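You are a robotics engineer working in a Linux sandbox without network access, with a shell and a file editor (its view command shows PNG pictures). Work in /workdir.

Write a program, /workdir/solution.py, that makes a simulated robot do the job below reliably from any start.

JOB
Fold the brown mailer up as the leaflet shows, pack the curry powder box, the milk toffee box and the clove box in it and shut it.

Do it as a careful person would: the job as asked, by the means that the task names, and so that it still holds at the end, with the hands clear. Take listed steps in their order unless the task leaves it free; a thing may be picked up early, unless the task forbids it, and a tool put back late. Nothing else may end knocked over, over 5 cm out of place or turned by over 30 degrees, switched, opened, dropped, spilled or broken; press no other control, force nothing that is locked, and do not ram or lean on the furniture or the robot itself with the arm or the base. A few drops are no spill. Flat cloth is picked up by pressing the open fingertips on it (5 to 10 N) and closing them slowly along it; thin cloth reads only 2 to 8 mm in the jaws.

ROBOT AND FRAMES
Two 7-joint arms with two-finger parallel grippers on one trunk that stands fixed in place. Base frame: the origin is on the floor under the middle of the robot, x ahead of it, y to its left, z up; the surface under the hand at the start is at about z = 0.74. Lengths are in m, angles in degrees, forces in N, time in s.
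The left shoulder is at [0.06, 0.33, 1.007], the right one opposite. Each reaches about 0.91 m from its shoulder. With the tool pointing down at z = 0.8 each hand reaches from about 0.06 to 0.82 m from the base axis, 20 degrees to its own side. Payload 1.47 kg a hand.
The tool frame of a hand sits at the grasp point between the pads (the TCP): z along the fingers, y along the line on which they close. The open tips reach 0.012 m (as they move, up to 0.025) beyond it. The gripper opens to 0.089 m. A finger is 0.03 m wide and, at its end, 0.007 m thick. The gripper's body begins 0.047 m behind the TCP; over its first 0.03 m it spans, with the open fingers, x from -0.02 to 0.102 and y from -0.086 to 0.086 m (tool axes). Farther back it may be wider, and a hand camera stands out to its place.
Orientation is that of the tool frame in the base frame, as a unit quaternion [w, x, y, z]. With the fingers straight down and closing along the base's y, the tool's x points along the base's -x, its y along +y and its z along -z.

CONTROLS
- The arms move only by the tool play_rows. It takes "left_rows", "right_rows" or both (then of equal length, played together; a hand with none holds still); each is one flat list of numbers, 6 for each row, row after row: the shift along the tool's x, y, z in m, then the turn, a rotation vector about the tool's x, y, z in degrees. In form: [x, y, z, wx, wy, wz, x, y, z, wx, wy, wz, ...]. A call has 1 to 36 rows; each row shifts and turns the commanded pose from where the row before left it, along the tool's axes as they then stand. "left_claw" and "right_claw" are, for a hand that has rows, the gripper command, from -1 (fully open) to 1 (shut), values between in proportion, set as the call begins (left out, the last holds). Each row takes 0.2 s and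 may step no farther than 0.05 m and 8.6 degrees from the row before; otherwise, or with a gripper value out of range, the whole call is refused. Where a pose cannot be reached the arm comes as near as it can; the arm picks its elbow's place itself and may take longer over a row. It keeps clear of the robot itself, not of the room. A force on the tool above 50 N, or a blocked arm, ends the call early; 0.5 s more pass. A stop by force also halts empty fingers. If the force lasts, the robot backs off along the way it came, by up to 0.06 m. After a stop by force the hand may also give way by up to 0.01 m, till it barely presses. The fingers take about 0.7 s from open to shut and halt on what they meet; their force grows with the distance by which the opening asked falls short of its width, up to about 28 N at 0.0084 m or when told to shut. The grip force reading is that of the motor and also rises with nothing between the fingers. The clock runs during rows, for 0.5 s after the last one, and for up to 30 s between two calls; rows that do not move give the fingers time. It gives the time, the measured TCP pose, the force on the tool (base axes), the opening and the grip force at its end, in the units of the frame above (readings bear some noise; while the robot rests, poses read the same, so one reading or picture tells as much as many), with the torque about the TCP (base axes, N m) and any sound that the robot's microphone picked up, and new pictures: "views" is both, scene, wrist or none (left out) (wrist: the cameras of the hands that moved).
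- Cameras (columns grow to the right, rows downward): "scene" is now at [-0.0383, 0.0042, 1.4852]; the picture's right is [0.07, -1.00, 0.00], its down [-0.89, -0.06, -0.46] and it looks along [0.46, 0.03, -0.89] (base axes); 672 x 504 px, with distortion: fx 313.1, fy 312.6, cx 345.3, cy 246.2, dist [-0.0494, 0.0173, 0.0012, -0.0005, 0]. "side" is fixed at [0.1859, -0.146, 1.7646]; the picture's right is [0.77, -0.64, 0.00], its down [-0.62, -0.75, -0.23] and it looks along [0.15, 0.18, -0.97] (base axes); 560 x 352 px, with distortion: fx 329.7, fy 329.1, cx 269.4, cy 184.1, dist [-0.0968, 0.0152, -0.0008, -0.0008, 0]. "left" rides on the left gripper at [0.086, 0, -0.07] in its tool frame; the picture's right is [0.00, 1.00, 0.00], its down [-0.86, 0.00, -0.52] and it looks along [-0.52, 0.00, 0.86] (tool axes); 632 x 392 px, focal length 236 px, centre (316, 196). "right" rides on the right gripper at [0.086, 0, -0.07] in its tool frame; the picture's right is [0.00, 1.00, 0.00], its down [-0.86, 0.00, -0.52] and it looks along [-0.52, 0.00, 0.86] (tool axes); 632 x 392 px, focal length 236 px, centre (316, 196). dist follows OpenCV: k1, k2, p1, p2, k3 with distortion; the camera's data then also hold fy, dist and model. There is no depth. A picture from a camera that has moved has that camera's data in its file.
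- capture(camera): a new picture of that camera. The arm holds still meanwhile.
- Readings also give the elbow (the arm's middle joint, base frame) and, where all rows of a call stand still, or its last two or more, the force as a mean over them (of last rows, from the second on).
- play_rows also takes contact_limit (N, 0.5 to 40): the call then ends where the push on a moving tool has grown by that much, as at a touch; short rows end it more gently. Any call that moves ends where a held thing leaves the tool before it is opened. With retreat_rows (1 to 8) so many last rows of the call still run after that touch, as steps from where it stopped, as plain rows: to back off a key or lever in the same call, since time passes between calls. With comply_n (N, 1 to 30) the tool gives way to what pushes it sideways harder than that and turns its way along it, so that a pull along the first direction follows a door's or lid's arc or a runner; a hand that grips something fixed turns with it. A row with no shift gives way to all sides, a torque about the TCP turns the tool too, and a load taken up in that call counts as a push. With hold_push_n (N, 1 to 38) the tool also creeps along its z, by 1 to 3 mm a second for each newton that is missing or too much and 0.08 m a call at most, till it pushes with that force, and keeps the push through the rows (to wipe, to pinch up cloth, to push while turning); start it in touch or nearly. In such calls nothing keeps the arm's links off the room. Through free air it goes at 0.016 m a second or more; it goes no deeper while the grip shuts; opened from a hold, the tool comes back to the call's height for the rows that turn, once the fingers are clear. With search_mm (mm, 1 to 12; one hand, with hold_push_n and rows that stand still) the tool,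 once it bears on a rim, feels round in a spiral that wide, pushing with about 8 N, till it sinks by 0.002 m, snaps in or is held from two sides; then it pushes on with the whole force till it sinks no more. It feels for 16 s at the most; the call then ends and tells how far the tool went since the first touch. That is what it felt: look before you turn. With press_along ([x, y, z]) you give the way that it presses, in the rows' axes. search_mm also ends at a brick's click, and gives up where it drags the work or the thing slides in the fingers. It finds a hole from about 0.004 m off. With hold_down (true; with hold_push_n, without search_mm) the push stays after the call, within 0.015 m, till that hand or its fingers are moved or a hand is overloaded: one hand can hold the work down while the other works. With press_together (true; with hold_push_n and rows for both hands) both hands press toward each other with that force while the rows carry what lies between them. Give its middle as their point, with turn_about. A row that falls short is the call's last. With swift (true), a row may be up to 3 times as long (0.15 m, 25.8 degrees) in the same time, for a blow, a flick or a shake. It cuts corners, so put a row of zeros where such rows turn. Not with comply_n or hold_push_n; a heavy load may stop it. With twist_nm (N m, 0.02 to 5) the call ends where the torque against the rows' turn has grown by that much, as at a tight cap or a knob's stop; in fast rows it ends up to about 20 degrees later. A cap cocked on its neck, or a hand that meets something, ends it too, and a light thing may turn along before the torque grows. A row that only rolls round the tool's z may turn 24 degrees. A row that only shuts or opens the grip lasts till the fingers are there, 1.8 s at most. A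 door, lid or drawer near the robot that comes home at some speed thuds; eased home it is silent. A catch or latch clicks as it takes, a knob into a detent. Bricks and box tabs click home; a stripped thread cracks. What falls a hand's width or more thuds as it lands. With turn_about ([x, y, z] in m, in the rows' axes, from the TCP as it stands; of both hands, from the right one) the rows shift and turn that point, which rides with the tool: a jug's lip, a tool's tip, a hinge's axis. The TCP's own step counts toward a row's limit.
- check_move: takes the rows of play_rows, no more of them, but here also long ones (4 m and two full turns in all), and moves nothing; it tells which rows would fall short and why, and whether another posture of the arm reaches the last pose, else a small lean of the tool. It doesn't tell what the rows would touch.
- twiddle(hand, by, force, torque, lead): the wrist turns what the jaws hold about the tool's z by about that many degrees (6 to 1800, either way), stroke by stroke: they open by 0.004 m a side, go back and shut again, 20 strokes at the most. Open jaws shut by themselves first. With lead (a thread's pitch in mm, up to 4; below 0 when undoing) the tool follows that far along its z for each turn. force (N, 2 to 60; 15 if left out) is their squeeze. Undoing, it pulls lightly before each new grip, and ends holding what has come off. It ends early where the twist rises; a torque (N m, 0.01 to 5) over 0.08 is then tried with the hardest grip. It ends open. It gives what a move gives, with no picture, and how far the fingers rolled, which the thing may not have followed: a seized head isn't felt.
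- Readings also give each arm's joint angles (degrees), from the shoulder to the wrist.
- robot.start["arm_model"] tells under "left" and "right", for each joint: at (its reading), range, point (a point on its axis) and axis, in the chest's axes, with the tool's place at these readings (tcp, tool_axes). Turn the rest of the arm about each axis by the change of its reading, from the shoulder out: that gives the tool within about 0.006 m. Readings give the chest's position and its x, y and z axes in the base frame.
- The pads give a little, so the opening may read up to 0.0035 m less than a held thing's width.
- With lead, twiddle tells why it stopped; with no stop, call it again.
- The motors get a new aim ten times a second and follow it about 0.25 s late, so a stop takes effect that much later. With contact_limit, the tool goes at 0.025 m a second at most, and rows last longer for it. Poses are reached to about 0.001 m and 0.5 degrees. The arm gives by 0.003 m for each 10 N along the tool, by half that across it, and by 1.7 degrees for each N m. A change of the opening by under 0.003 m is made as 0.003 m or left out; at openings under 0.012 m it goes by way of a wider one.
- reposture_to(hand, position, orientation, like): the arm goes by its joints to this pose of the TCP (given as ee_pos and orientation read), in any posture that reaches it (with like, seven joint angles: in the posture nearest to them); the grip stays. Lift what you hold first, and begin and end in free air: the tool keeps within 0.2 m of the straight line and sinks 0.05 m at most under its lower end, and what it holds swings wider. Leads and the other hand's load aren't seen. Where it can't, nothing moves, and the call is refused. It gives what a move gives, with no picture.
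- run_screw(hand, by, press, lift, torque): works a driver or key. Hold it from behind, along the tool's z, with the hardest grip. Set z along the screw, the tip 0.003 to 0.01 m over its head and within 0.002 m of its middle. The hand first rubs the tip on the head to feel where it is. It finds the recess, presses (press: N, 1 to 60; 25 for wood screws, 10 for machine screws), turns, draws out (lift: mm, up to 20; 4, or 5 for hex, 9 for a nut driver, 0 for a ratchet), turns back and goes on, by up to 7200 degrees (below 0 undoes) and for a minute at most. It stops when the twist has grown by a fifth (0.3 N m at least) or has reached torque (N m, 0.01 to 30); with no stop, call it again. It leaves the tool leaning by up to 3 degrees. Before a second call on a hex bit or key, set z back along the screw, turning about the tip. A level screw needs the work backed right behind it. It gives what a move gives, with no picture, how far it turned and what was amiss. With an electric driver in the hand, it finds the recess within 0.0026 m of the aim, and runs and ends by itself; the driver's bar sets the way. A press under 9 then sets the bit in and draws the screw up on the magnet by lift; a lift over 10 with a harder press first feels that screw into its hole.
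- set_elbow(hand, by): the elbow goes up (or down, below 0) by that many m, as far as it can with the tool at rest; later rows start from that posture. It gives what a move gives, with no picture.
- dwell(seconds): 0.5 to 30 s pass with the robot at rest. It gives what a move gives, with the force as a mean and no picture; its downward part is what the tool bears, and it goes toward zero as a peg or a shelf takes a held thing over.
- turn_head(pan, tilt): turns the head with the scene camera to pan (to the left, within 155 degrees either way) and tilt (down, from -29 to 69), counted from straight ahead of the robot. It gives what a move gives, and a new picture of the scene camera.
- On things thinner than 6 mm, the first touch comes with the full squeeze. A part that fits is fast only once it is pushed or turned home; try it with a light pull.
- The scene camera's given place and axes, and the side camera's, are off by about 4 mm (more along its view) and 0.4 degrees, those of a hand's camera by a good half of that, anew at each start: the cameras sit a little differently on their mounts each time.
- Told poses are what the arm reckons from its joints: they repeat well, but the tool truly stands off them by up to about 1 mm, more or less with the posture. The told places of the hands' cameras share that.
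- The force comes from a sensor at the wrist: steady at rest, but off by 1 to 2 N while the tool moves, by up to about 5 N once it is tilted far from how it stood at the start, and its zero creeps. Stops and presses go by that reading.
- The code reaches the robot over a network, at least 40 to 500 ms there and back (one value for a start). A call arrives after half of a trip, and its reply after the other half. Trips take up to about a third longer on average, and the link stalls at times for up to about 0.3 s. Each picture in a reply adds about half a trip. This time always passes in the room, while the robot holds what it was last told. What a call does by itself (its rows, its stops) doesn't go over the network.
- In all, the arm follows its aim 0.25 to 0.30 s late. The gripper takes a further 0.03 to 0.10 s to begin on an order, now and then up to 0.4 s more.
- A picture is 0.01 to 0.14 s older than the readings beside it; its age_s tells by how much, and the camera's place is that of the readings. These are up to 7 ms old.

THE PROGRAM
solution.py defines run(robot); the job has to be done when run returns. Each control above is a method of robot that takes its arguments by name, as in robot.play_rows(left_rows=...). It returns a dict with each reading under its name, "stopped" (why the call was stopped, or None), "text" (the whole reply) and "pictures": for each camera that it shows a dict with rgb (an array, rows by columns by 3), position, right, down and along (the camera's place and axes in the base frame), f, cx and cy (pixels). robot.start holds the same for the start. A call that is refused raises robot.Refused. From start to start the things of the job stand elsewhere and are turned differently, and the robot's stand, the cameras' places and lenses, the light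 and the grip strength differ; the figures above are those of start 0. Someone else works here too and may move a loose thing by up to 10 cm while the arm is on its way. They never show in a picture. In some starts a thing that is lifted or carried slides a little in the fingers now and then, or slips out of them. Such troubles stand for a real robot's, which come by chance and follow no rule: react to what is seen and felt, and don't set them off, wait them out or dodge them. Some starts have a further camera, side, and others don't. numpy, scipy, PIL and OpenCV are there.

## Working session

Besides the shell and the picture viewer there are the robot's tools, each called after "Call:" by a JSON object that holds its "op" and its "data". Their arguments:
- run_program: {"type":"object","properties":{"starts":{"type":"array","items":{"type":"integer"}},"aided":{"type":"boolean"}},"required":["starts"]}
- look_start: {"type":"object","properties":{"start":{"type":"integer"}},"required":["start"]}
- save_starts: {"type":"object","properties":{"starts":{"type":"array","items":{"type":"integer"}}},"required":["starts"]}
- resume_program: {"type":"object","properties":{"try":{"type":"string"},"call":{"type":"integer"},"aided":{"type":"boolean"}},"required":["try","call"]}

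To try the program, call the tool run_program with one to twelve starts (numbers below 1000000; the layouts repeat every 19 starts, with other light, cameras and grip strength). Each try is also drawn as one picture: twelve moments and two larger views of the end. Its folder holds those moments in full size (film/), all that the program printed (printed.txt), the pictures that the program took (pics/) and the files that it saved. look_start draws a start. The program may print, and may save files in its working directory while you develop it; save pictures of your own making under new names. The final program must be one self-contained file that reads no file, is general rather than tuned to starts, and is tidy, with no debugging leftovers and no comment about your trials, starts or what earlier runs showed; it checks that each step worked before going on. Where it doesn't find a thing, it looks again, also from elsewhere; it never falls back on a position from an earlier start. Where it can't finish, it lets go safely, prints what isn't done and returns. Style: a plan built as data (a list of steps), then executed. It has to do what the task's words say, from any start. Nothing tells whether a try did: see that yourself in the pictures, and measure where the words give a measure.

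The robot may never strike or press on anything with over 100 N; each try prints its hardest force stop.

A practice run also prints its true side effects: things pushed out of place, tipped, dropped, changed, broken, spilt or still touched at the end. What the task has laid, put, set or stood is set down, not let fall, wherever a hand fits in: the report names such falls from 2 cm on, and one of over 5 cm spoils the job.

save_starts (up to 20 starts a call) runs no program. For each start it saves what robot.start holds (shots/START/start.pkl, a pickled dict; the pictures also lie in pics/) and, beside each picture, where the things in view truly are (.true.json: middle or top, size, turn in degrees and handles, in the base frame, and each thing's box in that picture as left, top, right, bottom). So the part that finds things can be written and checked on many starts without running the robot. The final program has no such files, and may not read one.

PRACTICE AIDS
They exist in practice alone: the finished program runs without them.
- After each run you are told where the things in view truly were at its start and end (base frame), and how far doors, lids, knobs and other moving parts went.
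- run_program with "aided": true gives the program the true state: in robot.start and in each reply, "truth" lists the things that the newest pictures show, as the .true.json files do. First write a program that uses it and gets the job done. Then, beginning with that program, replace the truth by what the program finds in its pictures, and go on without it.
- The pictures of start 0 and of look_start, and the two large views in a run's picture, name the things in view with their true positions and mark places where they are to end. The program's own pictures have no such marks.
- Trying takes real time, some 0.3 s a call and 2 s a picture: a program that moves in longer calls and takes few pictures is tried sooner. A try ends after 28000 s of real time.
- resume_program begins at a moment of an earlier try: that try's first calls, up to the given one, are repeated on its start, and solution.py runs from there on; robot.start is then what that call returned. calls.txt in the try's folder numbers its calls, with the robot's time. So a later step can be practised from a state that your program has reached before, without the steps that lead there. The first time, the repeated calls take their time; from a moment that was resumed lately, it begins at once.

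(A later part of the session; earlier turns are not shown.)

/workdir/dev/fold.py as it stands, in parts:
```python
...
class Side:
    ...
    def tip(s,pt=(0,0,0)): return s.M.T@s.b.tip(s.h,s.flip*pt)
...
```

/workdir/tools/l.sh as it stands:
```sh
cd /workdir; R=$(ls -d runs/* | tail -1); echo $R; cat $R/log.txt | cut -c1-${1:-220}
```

```bash
cd /workdir; cat > tools/s.sh <<'E'
cd /workdir; sh tools/l.sh 400 | sed "s/([lr] [^)]*)//; s/J\[[^]]*\]//; s/, 'SND.*\]}/}/; s/  */ /g; s/\[ /[/g" | grep -v '^[0-9]* [lr] tip.*[^}]$' | cut -c1-${1:-170}
E
sh tools/s.sh | grep -v "arc[123]\|hinge"
```

```text
runs/033_start9
 >> 1 side B=76 F=82 lFE=83 Lid=4 rBE=76 rFE=82 | [395 192 1] 0 0
 frame [395.4 192. 740. ] 0.1
5 table l tip[-1.1 248.5 -0.3] F[0.6 0.3 0.4] TOUCH B=76 F=82 lI=0 lO=0 lTop=0 | [0 0 1] 0 0
7 edge l tip[-2.7 241.4 0. ] F[0.5 1.2 0.1] TOUCH B=76 F=82 lI=0 lO=0 lTop=0 | [0 0 1] 0 0
8 press l tip[-2.8 241.1 0.3] F[0.5 2.7 0.1] B=76 F=82 lI=0 lO=0 lTop=0 | [0 0 1] 0 0
9 walk l tip[-3.4 240.3 4.7] F[1.7 5. 0.4] B=76 F=82 lI=1 lO=3 lTop=2 Lid=4 | [0 0 1] 0 0
10 walk l tip[-2.8 239.8 4.3] F[-0.7 4.8 0.6] B=76 F=82 lI=3 lO=4 lTop=4 | [1 0 1] 0 0
11 walk l tip[-3. 238. 5.2] F[1. 4.1 0.2] B=76 F=82 lI=5 lO=6 lTop=5 Lid=4 | [1 0 1] 0 0
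12 level l tip[-4.5 236.8 1.2] F[-0.9 1.9 0.1] B=76 F=82 lI=5 lO=6 lTop=6 | [1 0 1] 0 0
17 arc45 l tip[-2.1 202.5 72.8] F[-0.7 1.8 0.2] B=76 F=82 lBE=78 lI=10 lO=34 lTop=11 | [1 0 1] 0 0
18 arc55 l tip[-2.8 185.5 87.8] F[-0.3 1.6 0.1] B=76 F=82 lBE=78 lI=9 lO=45 lTop=10 | [1 0 1] 0 0
19 spin l tip[-3.1 176.5 81.5] F[-0.2 1.2 -0.1] gap0.0 B=76 F=82 lBE=78 lFE=83 lI=7 lO=51 lTop=8 | [1 0 1] 0 0
20 up l tip[-2.1 115.3 91.2] F[0.5 1.3 0.5] B=76 F=81 lBE=87 lFE=88 lI=5 lO=83 lTop=6 | [1 0 1] 0 0
21 over[15, 35] l tip[-1.5 88.8 88.4] F[0.4 2.8 1.5] B=76 F=81 lBE=100 lFE=106 lI=12 lO=93 lTop=16 | [1 0 1] 0 0
22 over[55, 75] l tip[-1.5 75.5 74.8] F[0.7 1.6 4. ] B=76 F=80 lBE=100 lFE=102 lI=13 lO=92 lTop=55 | [1 0 1] 0 0
23 over[90] l tip[-1.5 73.9 68.7] F[-0.3 2.1 5.8] B=77 F=80 lBE=102 lFE=99 lI=20 lO=92 lTop=66 | [1 0 1] 0 0
26 F r tip[-64.9 -34.6 48.3] F[-1.5 -1.4 0.2] B=77 F=91 lBE=101 lFE=90 lI=16 lO=90 lTop=72 Lid=4 | [5 0 1] 3 0
27 F free r tip[-85.2 -49.4 120.3] F[-0.6 -0.9 -0.3] B=77 F=87 lBE=101 lFE=90 lI=16 lO=90 lTop=73 Lid=4 | [5 0 1] 3 0
29 B r tip[47. -54.7 199.8] F[0.4 -1.1 0.2] B=91 F=86 lBE=90 lFE=90 lI=13 lO=90 lTop=77 Lid=6 | [-1 -1 1] -1 0
30 crease l tip[-1.7 72.9 62.9] F[-0.3 0.4 3.5] B=91 F=86 lBE=90 lFE=90 lI=13 lO=90 lTop=88 Lid=6 | [-1 -1 1] -1 0
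31 crease l tip[-1.8 73.4 60.2] F[-0.5 0.4 4. ] B=91 F=86 lBE=90 lFE=90 lI=13 lO=90 lTop=97 Lid=6 | [-1 -1 1] -1 0
32 B free r tip[111.3 -54. 264.2] F[-0.2 -0.8 -0.5] B=87 F=86 lBE=90 lFE=90 lI=13 lO=90 lTop=97 Lid=5 | [-1 -1 1] -1 0
38 hold r tip[-3.9 -40.9 5.5] F[-0.3 -1.3 0.3] TOUCH B=86 F=86 lBE=90 lFE=90 lI=12 lO=90 lTop=96 | [-1 -1 1] -1 0
40 out l tip[-1.7 62.1 81.9] F[-0.2 0.7 0.4] B=85 F=85 lBE=88 lFE=88 lI=9 lO=78 lTop=75 | [0 0 1] -1 0
41 out l tip[-3. 86.3 85.9] F[-0. 0.6 0.4] B=84 F=85 lBE=84 lFE=85 lI=10 lO=62 lTop=78 | [0 1 1] -1 0
42 open l tip[-2.7 85.9 85.9] F[-0.2 0.9 0.1] gap58.1 B=83 F=84 lBE=82 lFE=83 lI=6 lO=53 lTop=61 | [0 1 1] -1 0
43 100 l tip[-1.9 79.9 60.7] F[-2.7 3.6 11. ] B=83 F=84 lBE=80 lFE=83 lI=12 lO=48 lTop=100 | [0 1 1] -1 0
44 down115 l tip[-1.7 73.8 47.3] F[2.2 1.9 5.5] gap52.1 HELD B=84 F=85 lBE=112 lFE=111 lI=14 lO=68 lTop=94 | [0 1 1] -1 0
45 down115 l tip[-1.6 74. 47.9] F[0.4 1.9 3.9] gap52.1 B=84 F=85 lBE=111 lFE=109 lI=14 lO=68 lTop=94 | [0 1 1] -1 0
46 down130 l tip[-0.3 76.1 40.3] F[1.3 -0.9 6.6] gap48.3 B=84 F=85 lBE=100 lFE=98 lI=16 lO=65 lTop=92 | [0 1 1] -1 0
47 down145 l tip[1.2 80.1 34.5] F[3.8 -3.3 11.3] ERR[3 -1 4 0 -1 0] gap41.4 B=85 F=85 lBE=84 lFE=84 lI=20 lO=57 lTop=91 | [0 1 1] -1 0
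48 down158 l tip[-1.5 84.9 26.4] F[4.3 -3.8 12.2] gap36.5 B=86 F=86 lBE=83 lFE=83 lI=18 lO=51 lTop=94 | [0 3 1] 0 0
49 down168 l tip[-1.6 86.7 25.8] F[-0.1 -7.3 18.6] gap36.5 B=86 F=86 lBE=83 lFE=83 lI=18 lO=49 lTop=95 | [0 3 1] 0 0
50 narrow l tip[-1.8 94.2 24. ] F[1.7 -3.7 18.9] gap36.5 B=87 F=87 lBE=82 lFE=82 lI=18 lO=42 lTop=99 | [0 4 1] 0 0
53 F r tip[-64.9 -35.4 47.6] F[-2.8 -1.5 0.3] B=88 F=92 lBE=84 lFE=88 lI=18 lO=41 lTop=101 | [3 5 1] 3 0
54 F free r tip[-84.7 -49.8 119.6] F[-0.2 -1.2 0.2] B=88 F=88 lBE=85 lFE=85 lI=18 lO=40 lTop=101 Lid=4 | [3 5 1] 3 0
56 B r tip[47.6 -54.7 199.9] F[0.7 -1. 0.1] B=88 F=88 lBE=85 lFE=85 lI=17 lO=40 lTop=101 Lid=13 | [3 5 1] 3 0
57 squeeze l tip[-2.7 94.1 22.8] F[1.2 4.6 16.8] gap35.7 B=88 F=88 lBE=89 lFE=89 lI=17 lO=40 lTop=101 Lid=12 | [2 3 1] 2 0
8.8
58 drag l tip[-3.1 92.7 23.4] F[-3.4 7.4 24.1] HELD B=92 F=87 lBE=87 lFE=90 lI=16 lO=39 lTop=103 Lid=7 | [0 2 1] 1 0
59 drag l tip[-2.1 92.3 23.1] F[-5.4 1.8 13.5] B=92 F=87 lBE=88 lFE=91 lI=15 lO=39 lTop=104 Lid=6 | [0 1 1] 1 0
60 drag l tip[-1.4 92.3 23.1] F[-10.9 0.8 30.3] ERR[1 0 6 0 -1 0] B=92 F=87 lBE=88 lFE=92 lI=15 lO=39 lTop=104 Lid=7 | [1 1 1] 1 0
61 drag l tip[2.4 92.1 23.7] F[-4.1 -0.2 9.8] stopped in row 10 (left hand): the force on the tool passed its limit at 53 N (the readings are from after the B=92 F=86 lBE
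62 drag l tip[2.5 92.3 23.4] F[-4.7 0.1 14.5] B=92 F=86 lBE=88 lFE=88 lI=15 lO=38 lTop=104 Lid=7 | [4 0 1] 0 0
63 open l tip[2. 92.3 24. ] F[-0.3 0.6 1.6] gap30.8 B=92 F=86 lBE=88 lFE=86 lI=14 lO=37 lTop=105 Lid=6 | [3 0 2] 0 0
66 touch l tip[-2. 90.6 61.6] F[-0.4 0.7 1. ] TOUCH B=90 F=84 lBE=86 lFE=83 lI=8 lO=48 lTop=71 Lid=5 | [11 -13 8] 1 7
67 seat l tip[0.9 88.5 34.9] F[-1.2 1.6 14.2] B=91 F=92 lBE=90 lFE=90 lI=12 lO=30 lTop=95 Lid=6 | [-2 -18 1] -1 0
68 B free r tip[110.2 -55. 265.4] F[-0.3 -0.8 0.1] B=92 F=92 lBE=90 lFE=90 lI=12 lO=30 lTop=95 Lid=5 | [-2 -18 1] -1 0
 >> 72 side B=83 F=85 lBE=80 lFE=83 lI=5 lW=-1 lO=47 lTop=49 Lid=5 T=1 | [4 -28 18] 4 6
 frame [399.5 163.6 740. ] 3.7
75 grip wall l tip[-2.2 91.7 20.6] F[-0.4 0.1 0.5] gap3.0 B=82 F=84 lBE=88 lFE=89 lI=6 lO=33 lTop=50 Lid=5 | [0 -2 2] -1 0
 >> 77 side B=83 F=85 lBE=89 lFE=89 lI=6 lW=-1 lO=34 lTop=50 Lid=5 rFE=81 T=1 | [3 -2 2] -1 0
 frame [402.5 162.1 740. ] 3.1
81 table r tip[-2.3 -249.7 -0.5] F[-0.3 -1.1 0.8] TOUCH B=84 F=86 rI=0 rO=0 rTop=1 | [0 0 2] 0 0
83 edge r tip[-4.4 -242.7 0.1] F[-0.3 -1.6 0.3] TOUCH B=84 F=86 rI=0 rO=0 rTop=1 | [0 0 2] 0 0
84 press r tip[-4.6 -242.5 -0.2] F[-0.1 -3.2 0.5] B=84 F=86 rI=0 rO=0 rTop=1 | [0 0 2] 0 0
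85 walk r tip[-1.4 -241.4 4.7] F[0.2 -3.3 0.6] B=84 F=86 rI=1 rO=3 rTop=2 | [1 1 2] 0 0
86 walk r tip[-4.2 -239.8 4. ] F[-0.1 -4.9 0.4] B=84 F=86 rI=3 rO=5 rTop=4 | [1 1 1] 0 0
87 walk r tip[-1.7 -237.6 4.9] F[0.2 -1.9 0. ] B=84 F=86 rI=4 rO=6 rTop=5 | [3 2 2] 1 0
88 level r tip[-3.6 -236.5 0.7] F[0.6 -4.1 0.5] B=84 F=86 rI=5 rO=7 rTop=5 | [2 2 2] 0 0
93 arc45 r tip[-2.7 -200.5 72.5] F[-0.5 -1.8 -0.3] B=84 F=87 rI=9 rO=36 rTop=10 | [2 2 2] 1 0
94 arc55 r tip[-3. -183.4 88. ] F[-0. -1.6 -0.3] F=87 rI=9 rO=46 rTop=10 | [3 2 2] 1 0
95 spin r tip[-3.3 -173. 81.5] F[-0.8 -2.3 0.4] gap0.0 F=87 rI=7 rO=52 rTop=8 | [3 2 2] 1 0
96 up r tip[-2.4 -114.4 91.3] F[-0.8 -1.6 0.3] rBE=88 rFE=89 rI=5 rO=83 rTop=6 | [3 2 2] 1 0
97 over[15, 35] r tip[-1.7 -89.5 88.1] F[-1. -3.7 1.1] rBE=90 rFE=90 rI=12 rO=90 rTop=19 | [3 2 2] 1 0
98 over[55, 75] r tip[-1.3 -76. 74.6] F[-0.8 -3.5 2.8] rBE=90 rFE=90 rI=11 rO=90 rTop=58 | [3 2 1] 1 0
99 over[90] r tip[-1. -73.5 68.9] F[0.5 -1.8 3.3] rBE=90 rFE=90 rI=11 rO=90 rTop=73 | [3 2 1] 1 0
100 crease r tip[-1. -72.9 62.9] F[0.9 -1. 4.4] rBE=90 rFE=90 rI=9 rO=90 rTop=90 | [3 2 1] 1 0
101 crease r tip[-1.3 -72.4 60.9] F[0. -2.1 6.1] rBE=90 rFE=90 rI=11 rO=90 rTop=94 | [3 2 1] 1 0
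 dwell [-0.5 0.9 11.2] [0.2 -1.7 5.8] lBE=91 lFE=91 lI=5 lO=35 lTop=49 rBE=90 rFE=90 rI=11 rO=90 rTop=95 | [3 2 1] 1 0
102 out r tip[-3.5 -63.6 78. ] F[0. -1.3 0.7] ERR[-1 -1 -4 0 0 1] rBE=89 rFE=89 rI=4 rO=86 rTop=73 | [3 2 1] 1 0
103 out r tip[-1.4 -86.1 86.1] F[-0. -1.2 0.4] rBE=86 rFE=87 rI=4 rO=70 rTop=72 | [3 2 1] 1 0
104 open r tip[-2.1 -86.1 86. ] F[-0.2 -1.2 0.7] gap58.1 rBE=88 rFE=89 rI=3 rO=83 rTop=72 | [3 2 1] 1 0
105 100 r tip[-1.6 -78.5 57.7] F[-0.2 -1.1 2.3] rBE=91 rFE=89 rI=11 rO=86 rTop=92 | [3 2 1] 1 0
106 down115 r tip[-1.8 -74.6 48.1] F[-0.2 -1.1 2.6] gap50.2 rBE=94 rFE=89 rI=25 rO=88 rTop=89 | [3 2 1] 1 0
107 down130 r tip[-1.2 -76.6 38.9] F[-0.3 -0. 2.6] gap44.5 rBE=90 rFE=90 rI=27 rO=90 rTop=98 | [3 2 1] 1 0
108 down145 r tip[-2. -81.1 30.4] F[0.5 0.9 1.6] gap36.9 rBE=90 rFE=90 rI=43 rO=90 rTop=99 | [3 2 1] 1 0
109 down158 r tip[-1.5 -85.1 25.6] F[-0.7 0.6 1.8] gap28.1 rBE=90 rFE=90 rI=57 rO=90 rTop=99 | [3 2 1] 1 0
110 down168 r tip[-1.4 -85.9 25.5] F[-0.2 3.2 3.2] ERR[1 3 3 0 0 -1] gap22.4 rBE=89 rFE=90 rI=62 rO=89 rTop=98 | [3 2 1] 1 0
111 narrow r tip[-1.4 -88.7 25.8] F[-0.1 6.2 5.2] ERR[0 3 3 0 0 -1] gap20.9 rBE=89 rFE=89 rI=70 rO=89 rTop=92 | [2 0 1] 1 0
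112 squeeze r tip[-1.5 -89. 25.9] F[-0.4 8. 10.3] ERR[0 3 3 0 0 -1] gap19.8 rBE=89 rFE=89 rI=77 rO=89 rTop=88 | [2 0 1] 1 0
24.3
113 drag r tip[-1.5 -89.3 26. ] F[-1. 8.8 18.5] ERR[0 3 6 0 0 0] rBE=89 rFE=89 rI=79 rO=89 rTop=87 | [2 0 1] 1 0
114 drag r tip[-1.3 -89.6 25.9] F[-5.4 6.2 33.9] ERR[0 3 9 0 0 0] rBE=89 rFE=89 rI=80 rO=89 rTop=85 | [2 -1 1] 1 0
115 drag r tip[-0.4 -89.2 19.2] F[-3.8 9.4 40.8] ERR[1 3 6 0 0 -1] rBE=89 rFE=89 rI=83 rO=89 rTop=84 | [2 -1 1] 1 0
116 drag r tip[-2.1 -95.2 8.7] F[0.2 -1.4 0.1] stopped in row 5 (right hand): the force on the tool passed its limit at 50 N (the readings are from after the rBE=90 rFE=9
117 drag r tip[-1.4 -93.9 8.5] F[-0.3 -2.2 0.2] rBE=90 rFE=90 rI=109 rO=90 rTop=71 | [2 -1 4] 0 1
118 open r tip[-1.5 -93.7 8.5] F[-0.5 -1.1 -0.3] gap24.3 rBE=90 rFE=90 rI=101 rO=90 rTop=79 | [2 -1 2] 1 0
121 touch r tip[-2.1 -90.5 66.2] F[-0.4 -1.1 0.7] TOUCH {'heard': 'click, click'} rBE=90 rFE=90 rI=98 rO=90 rTop=81 | [2 -1 2] 1 0
122 seat r tip[-1.6 -89. 63.9] F[-5.9 -6.5 21.3] rBE=90 rFE=90 rI=86 rO=90 rTop=94 | [3 0 1] 1 0
 >> 124 side B=87 F=89 lBE=90 lFE=90 lI=4 lO=36 lTop=48 rI=86 rO=90 rTop=93 | [3 0 2] 1 0
 frame [405.8 161.8 740. ] 4.1
```

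```bash
cd /workdir; ls; ls dev tools; cat dev/lib1.py
```

```text
__pycache__
dev
pics
runs
shots
solution.py
start0
tools
dev:
e1.py
e10.py
e11.py
e12.py
e13.py
e14.py
e15.py
e2.py
e3.py
e4.py
e5.py
e6.py
e7.py
e8.py
e9.py
fold.py
lib0.py
lib1.py

tools:
b.sh
clear.py
geo.py
grip.py
l.sh
mont.py
pic.py
s.sh
top.py
import numpy as np, cv2, pickle
np.set_printoptions(suppress=True,linewidth=200)
from scipy.spatial.transform import Rotation as Rot

def rz(a): return Rot.from_euler('z',a,degrees=True).as_matrix()
def qmat(q): return Rot.from_quat([q[1],q[2],q[3],q[0]]).as_matrix()
FLIP=np.diag([1.,-1,-1])
def attitude(az,lu,lv): return Rot.from_rotvec([-lv,lu,0],degrees=True).as_matrix()@rz(az)@FLIP
def reach(g): return 25.6-55+np.sqrt(55**2-(g/2-9)**2)
def claw_of(g): return float(np.clip(np.interp(g,[0,17.5,44.5,88.9],[1,.6,0,-1]),-1,1))
SIGN={'left':1,'right':-1}
LOG=open('log.txt','w')
def log(*a): print(*a,file=LOG,flush=True)
SHORT={'back wall':'B','front wall':'F','lid':'Lid','tuck flap':'T'}
def short(n):
    n=n.replace('brown mailer ','')
    if n in SHORT: return SHORT[n]
    w=n.split(); return w[0][0]+{'back ear':'BE','front ear':'FE','outer wall':'O','inner wall':'I','wall top':'Top','lid wing':'W'}[' '.join(w[1:])]

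class Bot:
    """state per hand: [x,y,z (mm, base, TCP), az, lean_x, lean_y]"""
    def __init__(s,robot):
        s.r=robot; s.last=robot.start; s.cmd={}; s.gap={}; s.O=np.array([0,0,740.]); s.yaw=0.; s.n=0; s.watch=None
        for h in SIGN:
            if robot.start['t']>0: s.cmd[h]=np.array([0,0,0,-30*SIGN[h],0,0.])
            else: s.cmd[h]=np.array([0,0,0,-180*SIGN[h],0,0.])
            s.sync(h); s.gap[h]=s.last[h+'_finger_gap']*1000
    def meas(s,h):
        R=qmat(s.last[h+'_orientation']); up=-R[:,2]
        t=np.degrees(np.arccos(np.clip(up[2],-1,1))); l=up[:2]/max(np.hypot(*up[:2]),1e-9)*t
        Q=Rot.from_rotvec([-l[1],l[0],0],degrees=True).as_matrix().T@R
        az=np.degrees(np.arctan2(Q[1,0],Q[0,0])); mid=s.cmd[h][3] if h in s.cmd else -30*SIGN[h]
        az=(az-mid+180)%360-180+mid
        return np.array([*(np.array(s.last[h+'_ee_pos'])*1000),az,*l])
    def sync(s,h): s.cmd[h]=s.meas(h)
    def truth(s): return {t['name']:t for t in s.last.get('truth',[])}
    def frame_truth(s):
        T=s.truth(); m=T['brown mailer']; s.O=np.array([m['centre'][0]*1000,m['centre'][1]*1000,740.]); s.yaw=m['yaw']+90
        K={'left outer wall':(0,95.8),'right outer wall':(0,-95.8),'back wall':(56.5,0),'front wall':(-56.5,0)}
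        a=[(0,0)]; q=[s.O[:2]]
        for k,v in K.items():
            if 'brown mailer '+k in T: a.append(v); q.append(np.array(T['brown mailer '+k]['pivot'][:2])*1000)
        a=np.array(a)@[1,1j]; q=np.array(q)@[1,1j]
        if len(a)>2:
            w=np.degrees(np.angle(np.sum((q-q.mean())*np.conj(a-a.mean())))); s.yaw=(s.yaw+w)/2
            o=np.mean(q-a*np.exp(1j*np.radians(s.yaw))); s.O[:2]=o.real,o.imag
        log('   frame',np.round(s.O,1),round(s.yaw,1))
    def P(s,h,u,v,z,az,lu=0,lv=0,pt=(0,0,0),gap=None):
        g=s.gap[h] if gap is None else gap
        M=rz(s.yaw); l=M@[lu,lv,0]; R=attitude(az+s.yaw,l[0],l[1])
        return np.array([*(s.O+M@[u,v,z]-R@(np.array(pt,float)+[0,0,reach(g)])),az+s.yaw,l[0],l[1]])
    def tip(s,h,pt=(0,0,0)):
        m=s.meas(h); R=attitude(*m[3:])
        return rz(-s.yaw)@(m[:3]+R@(np.array(pt,float)+[0,0,reach(s.last[h+'_finger_gap']*1000)])-s.O)
    def force(s,h): return rz(-s.yaw)@np.array(s.last.get(h+'_mean force',s.last[h+'_contact_force']))
    def need(s,a,b,step,ang):
        d=np.degrees(Rot.from_matrix(attitude(*a[3:]).T@attitude(*b[3:])).magnitude())
        d=max(d,np.linalg.norm(b[3:]-a[3:]))
        return max(1,int(np.ceil(max(np.linalg.norm(b[:3]-a[:3])/step,d/ang)-1e-6)))
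    def move(s,step=40,ang=8,hold=0,tag='',lgap=None,rgap=None,left=None,right=None,**kw):
        W={h:(w if isinstance(w,list) else [w]) for h,w in(('left',left),('right',right)) if w is not None}
        G={h:g for h,g in(('left',lgap),('right',rgap)) if g is not None}
        for h in G: W.setdefault(h,[s.cmd[h]]); s.gap[h]=G[h]
        for h in W:
            e=s.meas(h)-s.cmd[h]
            if np.linalg.norm(e[:3])>1.8 and not any(w is s.cmd[h] for w in W[h]): s.sync(h)
        n=max(map(len,W.values())); path={h:[s.cmd[h]] for h in W}
        for h in W: W[h]=W[h]+[W[h][-1]]*(n-len(W[h]))
        for k in range(n):
            m=max(s.need(path[h][-1],W[h][k],step,ang) for h in W)
            for h in W:
                a=path[h][-1]; path[h]+=[a+(W[h][k]-a)*j/m for j in range(1,m+1)]
        for h in W: path[h]+=[path[h][-1]]*hold
        N=len(next(iter(path.values())))-1
        for i in range(0,N,36):
            a={}
            for h in W:
                part=path[h][i:i+37]; rows=[]
                for p,q in zip(part,part[1:]):
                    R=attitude(*p[3:]); rows+=list(R.T@(q[:3]-p[:3])/1000)+list(Rot.from_matrix(R.T@attitude(*q[3:])).as_rotvec(degrees=True))
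                a[h+'_rows']=[float(x) for x in rows]; s.cmd[h]=part[-1]
                if h in G and i==0: a[h+'_claw']=claw_of(G[h])
            s.last=s.r.play_rows(**a,**kw); s.n+=1
            if s.last['stopped']:
                for h in W: s.sync(h)
                break
        txt=''
        for h in W:
            e=s.meas(h)-s.cmd[h]
            txt+=f" {h[0]} tip{np.round(s.tip(h),1)} F{np.round(s.force(h),1)}"
            if 'hold_push_n' in kw and not kw.get('hold_down'): s.sync(h)
            elif 'hold_push_n' in kw: s.sync(h)
            elif np.linalg.norm(e[:3])>3.5 or np.linalg.norm(e[3:])>1.5: txt+=f" ERR{np.round(e).astype(int)} J{np.round(s.last[h+'_joint angles']).astype(int)}"
            if h in G: txt+=f" gap{s.last[h+'_finger_gap']*1000:.1f}"
        for h in SIGN:
            if h not in W and np.linalg.norm(s.force(h))>1.8: txt+=f" ({h[0]} {np.round(s.tip(h),1)} F{np.round(s.force(h),1)})"
        st=s.last['stopped']
        extra={k:v for k,v in s.last.items() if k not in s.r.start and 'mean' not in k and 'allow' not in k and not k.startswith('stop') and 'still' not in k}
        snd=[l for l in s.last['text'].splitlines() if 'sound' in l or 'click' in l or 'heard' in l]
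        if snd: extra['SND']=snd
        log(s.n,tag,txt,('TOUCH' if 'as much as' in st else 'HELD' if 'held thing' in st else st[:110]) if st else '',extra if extra else '',s.ang(s.watch) if s.watch else '')
        return st
    def cap(s,cam='side',tag=''):
        r=s.r.capture(camera=cam); s.n+=1
        if 'truth' in r: s.last=dict(s.last,truth=r['truth']); s.angles(tag+' '+cam)
        return r['pictures'][cam]
    def ang(s,only=None):
        T=s.truth(); m=T.get('brown mailer')
        return ' '.join(f"{short(n)}={t['now']+0:.0f}" for n,t in sorted(T.items()) if 'now' in t and 'mailer' in n and (short(n) in only if only else abs(t['now'])>1))+(' | %s %d %d'%(np.round(rz(-s.yaw)@(np.array(m['centre'])*1000-s.O)).astype(int),m['yaw']+90-round(s.yaw),m['tilt']) if m else '')
    def angles(s,tag=''):
        log('   >>',s.n,tag,s.ang())
    def along(s,h,d): return [float(x) for x in attitude(*s.cmd[h][3:]).T@rz(s.yaw)@np.array(d,float)/np.linalg.norm(d)]
    def rel(s,h,du=0,dv=0,dz=0):
        c=s.cmd[h].copy(); c[:3]+=rz(s.yaw)@[du,dv,dz]; return c
```

```bash
cd /workdir; cat dev/fold.py; cat dev/e12.py; cat dev/e13.py
```

```text
def sd(a): return np.sin(np.radians(a))
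def cd(a): return np.cos(np.radians(a))
class Side:
    """poses in the frame of one wall: x outward from the floor's middle, s along the hinge (to the left of outward)"""
    def __init__(s,b,h,az,turn=0): s.b,s.h,s.az,s.turn=b,h,az,turn; s.M=rz(az); s.flip=np.array([cd(turn),cd(turn),1]) if turn%180==0 else np.ones(3)
    def __call__(s,x,y,z,lean=0,roll=0,yaw=0,pt=(0,0,0),gap=None):
        p=s.M@[x,y,z]; l=s.M@[lean,roll,0]
        return s.b.P(s.h,*p,s.az+s.turn+yaw,l[0],l[1],pt=s.flip*pt,gap=gap)
    def tip(s,pt=(0,0,0)): return s.M.T@s.b.tip(s.h,s.flip*pt)
    def force(s): return s.M.T@s.b.force(s.h)
    def along(s,d): return s.b.along(s.h,s.M@np.array(d,float))
    def move(s,w,gap=None,**k):
        if gap is not None: k[s.h[0]+'gap']=gap
        return s.b.move(**{s.h:w},**k)
    def settle(s,w,**k):
        s.b.sync(s.h); return s.move(w,**k)

def hold(b,h,pose,N=25):
    b.move(**{h:pose(40)}); b.move(**{h:pose(13)})
    b.move(**{h:pose(-2)},step=3,contact_limit=3,tag='hold')
    b.move(**{h:b.cmd[h]},hold=6,hold_push_n=N,hold_down=True,press_along=b.along(h,[0,0,-1]))
def up(b,h,dz):
    b.sync(h); b.move(**{h:[b.rel(h,dz=8),b.rel(h,dz=dz)]},step=20)
def look(b,cam='side'):
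    b.cap(cam); b.frame_truth()
def dwell(b,t,tag=''):
    b.last=b.r.dwell(seconds=t); log('   dwell',tag,np.round(b.force('left'),1),np.round(b.force('right'),1),b.ang())
C=(-15,0,0)
def pry(S,edge,y,N,h=6,n=3):
    b=S.b; PT={1:(-15,23.5,0),-1:(-15,-23.5,0)}
    def at(s,x,z,roll,yaw): return S(x,y-23.5*s,z,roll=roll*s,yaw=-yaw*s,pt=PT[s],gap=40)
    S.move(at(1,edge+8,30,0,4),gap=40,hold=1)
    S.move(at(1,edge+8,6,0,4))
    S.move(at(1,edge+8,-3,0,4),step=3,contact_limit=2,tag='table')
    z0=S.tip(PT[1])[2]+0.6
    S.move(at(1,edge+7,z0,0,4))
    S.move(at(1,edge-8,z0,0,4),step=2,contact_limit=2,tag='edge')
    k=lambda:dict(hold_push_n=N,press_along=S.along([-1,0,0]))
    S.move(b.cmd[S.h],hold=4,tag='press',**k())
    r=np.degrees(np.arcsin(h/50)); s=1
    for i in range(n):
        x=S.tip(PT[s])[0]
        S.move([at(s,x,z0+h,r,4),at(s,x,z0+h,r,0),at(-s,x,z0+.3,-r,4)],step=1,ang=1.5,tag='walk',**k()); s=-s
    x=S.tip(PT[s])[0]
    S.move([at(s,x,z0+1,0,4),at(s,x,z0+1,0,0)],step=1.5,ang=2,tag='level',**k())
    return S.tip(C)
def on(hinge,r,th): return np.array([hinge+r*cd(th)+1.5*sd(th),1.5+r*sd(th)-1.5*cd(th)])
def swing(S,y,x,L,z0,T,Fmax):
    ph=np.degrees(np.arcsin(z0/L)); hx=x-L*cd(ph)+1.5; log('hinge',hx)
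    def edge(t): return S(hx+np.interp(t,[ph,30],[L,L-1.5])*cd(t),y,L*sd(t)-np.interp(t,[ph,90],[z0-1,12]),pt=C)
    S.b.sync(S.h)
    for t in T:
        S.move([edge(q) for q in np.atleast_1d(t)],step=6,hold=3,tag=f'arc{t}')
        f=S.force()[0]
        if f>Fmax: hx+=min(2,(f-Fmax+.6)*.6)
    log('hinge',hx)
    return hx
def front(b):
    L=lambda *a,**k:b.P('left',*a,**k); R=lambda *a,**k:b.P('right',*a,**k)
    b.move(left=L(0,100,220,-90),right=R(-100,-200,220,170),lgap=0,rgap=0)
    b.move(left=L(32,10,100,90,40,10),right=R(-140,-40,80,170))
    hold(b,'left',lambda z:L(32,10,z,90,40,10),30)
    b.cap(); b.watch=['F','lFE']
    S=Side(b,'right',180); y=42
    pry(S,117,y,6); th=15
    for t in (30,45,58):
        x,_,z=S.tip(C); d=on(0,60.5,t)-on(0,60.5,th); th=t
        S.move(S(x+d[0],y,z+d[1],pt=C),step=1.5,hold_push_n=5,press_along=S.along([-1,0,0]),tag='arc')
    def push(th,r=52): x,z=on(52,r,th); return S(x,y,z,pt=C)
    S.move([S(on(52,60.5,70)[0],y,46,pt=C)]+[push(t) for t in range(90,151,10)],step=5,hold=2,tag='over')
    dwell(b,6)
    S.move([push(t) for t in range(140,89,-10)]+[S(85,y,50,pt=C),S(90,y,100,pt=C)],step=8,hold=2,tag='free')
    up(b,'left',100)
    b.move(left=L(0,200,220,0),right=R(-60,-100,200,90))
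def drag(b,x,y,yaw):
    R=lambda *a,**k:b.P('right',*a,**k)
    b.move(right=R(-58,-30,90,90,gap=30),rgap=30)
    b.move(right=R(-58,-30,28,90))
    b.move(right=R(-58,-30,28,90,gap=3),rgap=0,hold=5,tag='grip')
    a=np.array([*b.O[:2],b.yaw]); W=[]
    for f in np.linspace(0,1,6)[1:]:
        q=a+(np.array([x,y,yaw])-a)*f; b.O[:2]=q[:2]; b.yaw=q[2]; W.append(R(-58,-30,28,90,gap=3))
    b.move(right=W,step=10,ang=3,hold=2,tag='dragged')
    b.move(rgap=30,hold=3); up(b,'right',90)
def back(b):
    L=lambda *a,**k:b.P('left',*a,**k); R=lambda *a,**k:b.P('right',*a,**k)
    b.watch=['B','Lid','T','lBE']
    S=Side(b,'left',0,-180); y=-35
    b.move(right=R(-25,-145,130,-90,0,-30,gap=0),rgap=0,left=S(260,y,280))
    hold(b,'right',lambda z:R(-25,-145,z,-90,0,-30,pt=(15,0,0)),30)
    b.cap()
    S.move(S(289,y,60,pt=C))
    x,_,z=pry(S,281,y,3,h=11,n=4)
    hx=swing(S,y,x,224.3,34,[12,16,20,24,28,33,39,46,(55,65,75,85)],2.2)
    def push(th,r,yaw=0):
        x,z=on(hx,r,th); return S(x+15,y,z,yaw=yaw)
    S.move([push(t,205) for t in(95,105,115)],step=12,tag='top')
    S.move(push(120,205,180),gap=0,tag='spin')
    S.move([push(122,150,180),push(120,100,180),push(120,52,180)],step=10,tag='down')
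    S.move([push(t,52,180) for t in(130,138)],step=4,hold=2,tag='over')
    S.move(b.cmd['left'],hold=36,hold_push_n=11,press_along=S.along([-sd(140),0,cd(140)]),tag='crease')
    b.cap()
    S.move([push(t,52,180) for t in(140,125,115)]+[S(75,y,50,yaw=180,lean=5),S(130,y,55,yaw=180,lean=5),S(130,y,260,yaw=180)],step=10,tag='free')
    up(b,'right',120)

HAND={1:'left',-1:'right'}
def hold_floor(b,s):
    """the hand of side s holds the floor"""
    h=HAND[s]
    if s<0: A=(-90,-5,-12); pose=lambda z:b.P(h,-4,-55,z,*A,pt=(15,0,0),gap=0)
    else: A=(-180,-5,4); pose=lambda z:b.P(h,-30,40,z,*A,pt=(15,0,0),gap=0)
    b.move(**{h:b.P(h,-40,110*s,170,*A,gap=0),h[0]+'gap':0}); b.move(**{h:pose(90)}); hold(b,h,pose,25)
def unhold(b,s):
    h=HAND[s]; up(b,h,80); b.move(**{h:b.P(h,-60,200*s,170,90*s if 0 else (b.cmd[h][3]-b.yaw),-5,10*s)})
def ear(b,s,e,peak=138):
    h=HAND[s]
    def att(t):
        if e<0: return (-135,0,8) if s>0 else (-45,-10,-10)
        T=[30,40,60,90,110,130]
        return s*np.interp(t,T,[5,15,20,30,30,30]),np.interp(t,T,[-26,-24,-22,-20,-22,-16]),s*np.interp(t,T,[38,35,35,35,38,42])
    def at(t,back=0,z=7):
        A=att(t); R=attitude(*A); K=np.array([R@[x,y*w,z] for x in(-15,15) for y in(-1,1) for w,z in((6.5,0),(12,-10))])
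        d=np.array([-e*sd(t),s*cd(t),0]); n=np.array([e*cd(t),s*sd(t),0]); k=K[np.argmin(K@n)]
        r=np.interp(t,[60,80],[45,41]) if e>0 else 39
        p=np.array([e*57.5,s*92.4,z-K[:,2].min()])+d*(r-.7*k@d)+n*(1.5+back-k@n)
        return b.P(h,*p,*A,gap=0)
    b.watch=['B','F','Lid',h[0]+'BE',h[0]+'FE',h[0]+'W']
    a=at(-12,6); out=lambda dv,dz:np.r_[a[:3]+rz(b.yaw)@[0,dv*s,dz],a[3:]]
    b.move(**{h:b.P(h,0,230*s,170,*att(0),gap=0),h[0]+'gap':0})
    b.move(**{h:[out(70,100),out(30,25),a]},step=25,tag='by ear')
    for T in(range(0,46,15),range(60,91,15),[105,120,130,peak]): b.move(**{h:[at(t) for t in T]},step=6,hold=2,tag='ear')
    dwell(b,5)
    b.move(**{h:[at(t) for t in(125,110,95,80)]+[at(68,4)]},step=8,tag='back')
    b.move(**{h:b.rel(h,-25*(e>0),60*s,80)},step=20,tag='out')
def go(b,**k):
    for i in range(4):
        st=b.move(**k)
        if not st or 'held' not in st: break
def right_walls(b):
    R=lambda u,v,z:b.P('right',u,v,z,-90,0,-15,gap=0)
    up(b,'right',100); b.sync('right')
    b.move(right=[R(-90,-50,110),R(-90,-35,48)])
    b.move(right=R(-65,-35,48),step=4,hold=2,tag='F')
    b.move(right=[R(-85,-35,48),R(-85,-50,120)],step=8,tag='F free')
    b.move(right=[R(-60,-80,265),R(130,-55,265),R(130,-55,200)])
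    b.move(right=R(47,-55,200),step=10,hold=2,tag='B')
def free_lid(b):
    R=lambda u,v,z:b.P('right',u,v,z,-90,0,-15,gap=0)
    b.move(right=[R(110,-55,200),R(110,-55,265)],step=15,tag='B free'); b.move(right=R(-40,-90,265))
def side(b,s):
    h=HAND[s]; S=Side(b,h,90*s,-180*s); c=h[0]; y=3*s; G=c+'gap'
    b.watch=['B','F','Lid',c+'BE',c+'FE',c+'O',c+'Top',c+'I']
    b.move(**{h:S(232,y,130,pt=C,gap=40),G:40})
    x,_,z=pry(S,224.5,y,3.5,h=9,n=3)
    hx=swing(S,y,x,127,22,[16,22,28,35,45,55],3.5)
    x,_,z=S.tip(C)
    b.move(**{h:[b.P(h,-3,s*(x-4*p/90+15*cd(p)+10*sd(p)),z-6,-s*(90+p),-8*p/90,0,gap=0) for p in range(0,91,15)],G:0},step=8,tag='spin')
    def at(x,z,g=0): return b.P(h,-2,s*(x+g/2),z,-180*s,-8,0,gap=g)
    def face(a,r,t): return np.array([95.8-7*sd(t)-r*sd(a)+1.5*cd(a),62.4+7*cd(t)+r*cd(a)+1.5*sd(a)])
    b.move(**{h:[at(150,95),at(116,92)]},step=6,tag='up')
    for A in([15,35],[55,75],[90]):
        b.move(**{h:[at(face(a,21,max(a-12,a/2))[0]+6.5,face(a,21,max(a-12,a/2))[1]+1) for a in A]},step=4,hold=2,tag=f'over{A}')
    if s>0: right_walls(b)
    for z in(62,59): b.move(**{h:at(74,z)},step=2,hold=2,tag='crease')
    if s>0: free_lid(b); hold_floor(b,-1)
    else: dwell(b,5)
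    b.move(**{h:[at(70,70),at(62,82)]},step=4,hold=2,tag='out'); b.sync(h)
    b.move(**{h:at(86,86)},step=4,hold=2,tag='out')
    b.move(**{h:at(57,86,58),G:58},step=4,hold=4,tag='open')
    b.move(**{h:[at(53,72,58),at(50,57,58)]},step=4,hold=2,tag='100')
    for a in(115,130,145,158,168):
        x,z=face(a,43,80); g=99.5-x
        go(b,**{h:at(x,z+1,g),G:g},step=4,hold=2,tag=f'down{a}')
    go(b,**{h:at(85,z+1,14),G:14},step=2,hold=3,tag='narrow')
    if s>0: right_walls(b)
    go(b,**{h:at(88.3,z+1,8),G:0},step=2,hold=4,tag='squeeze'); log(b.last[h+'_finger_force'])
    for i in range(5):
        if 'click' in b.last.get('heard',''): break
        b.move(**{h:b.rel(h,dz=-3)},step=1,hold=2,tag='drag')
    b.move(**{G:24},hold=4,tag='open'); b.sync(h)
    b.move(**{h:at(80.3,85,24)},step=10)
    b.move(**{h:at(91,80),G:0},hold=3)
    b.move(**{h:at(91,60)},step=3,contact_limit=3,tag='touch')
    b.move(**{h:b.cmd[h]},hold=12,hold_push_n=24,press_along=b.along(h,[0,0,-1]),tag='seat')
    if s>0: free_lid(b)
    up(b,h,70)
def hold_wall(b,s):
    h=HAND[s]; G=h[0]+'gap'
    def at(z,g): return b.P(h,-2,s*92.3,z,-180*s,-8,0,gap=g)
    b.move(**{h:at(90,30),G:30}); b.move(**{h:at(20,30)},step=10); b.move(**{h:at(20,9),G:0},hold=5,tag='grip wall')
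    b.move(**{h:b.cmd[h]},hold=6,hold_push_n=12,hold_down=True,press_along=b.along(h,[0,0,-1]))
def run(robot):
    b=Bot(robot); b.frame_truth(); back(b)
    b.move(left=b.P('left',0,250,260,-120)); look(b)
    b.move(right=b.P('right',-60,-100,200,90)); drag(b,390,190,0); look(b)
    b.move(right=b.P('right',-60,-230,170,0))
    hold_floor(b,1); b.cap(); ear(b,-1,1); ear(b,-1,-1); unhold(b,1); look(b)
    hold_floor(b,-1); b.cap(); ear(b,1,1); ear(b,1,-1); look(b)
def resume(robot,l,r):
    b=Bot(robot); b.cmd['left'][3]=l; b.cmd['right'][3]=r; b.sync('left'); b.sync('right'); look(b); return b
def run(robot):
    b=resume(robot,-135,-90)
    side(b,1); b.move(right=b.P('right',-40,-200,265,90)); look(b); hold_wall(b,1); look(b); side(b,-1); look(b)
```

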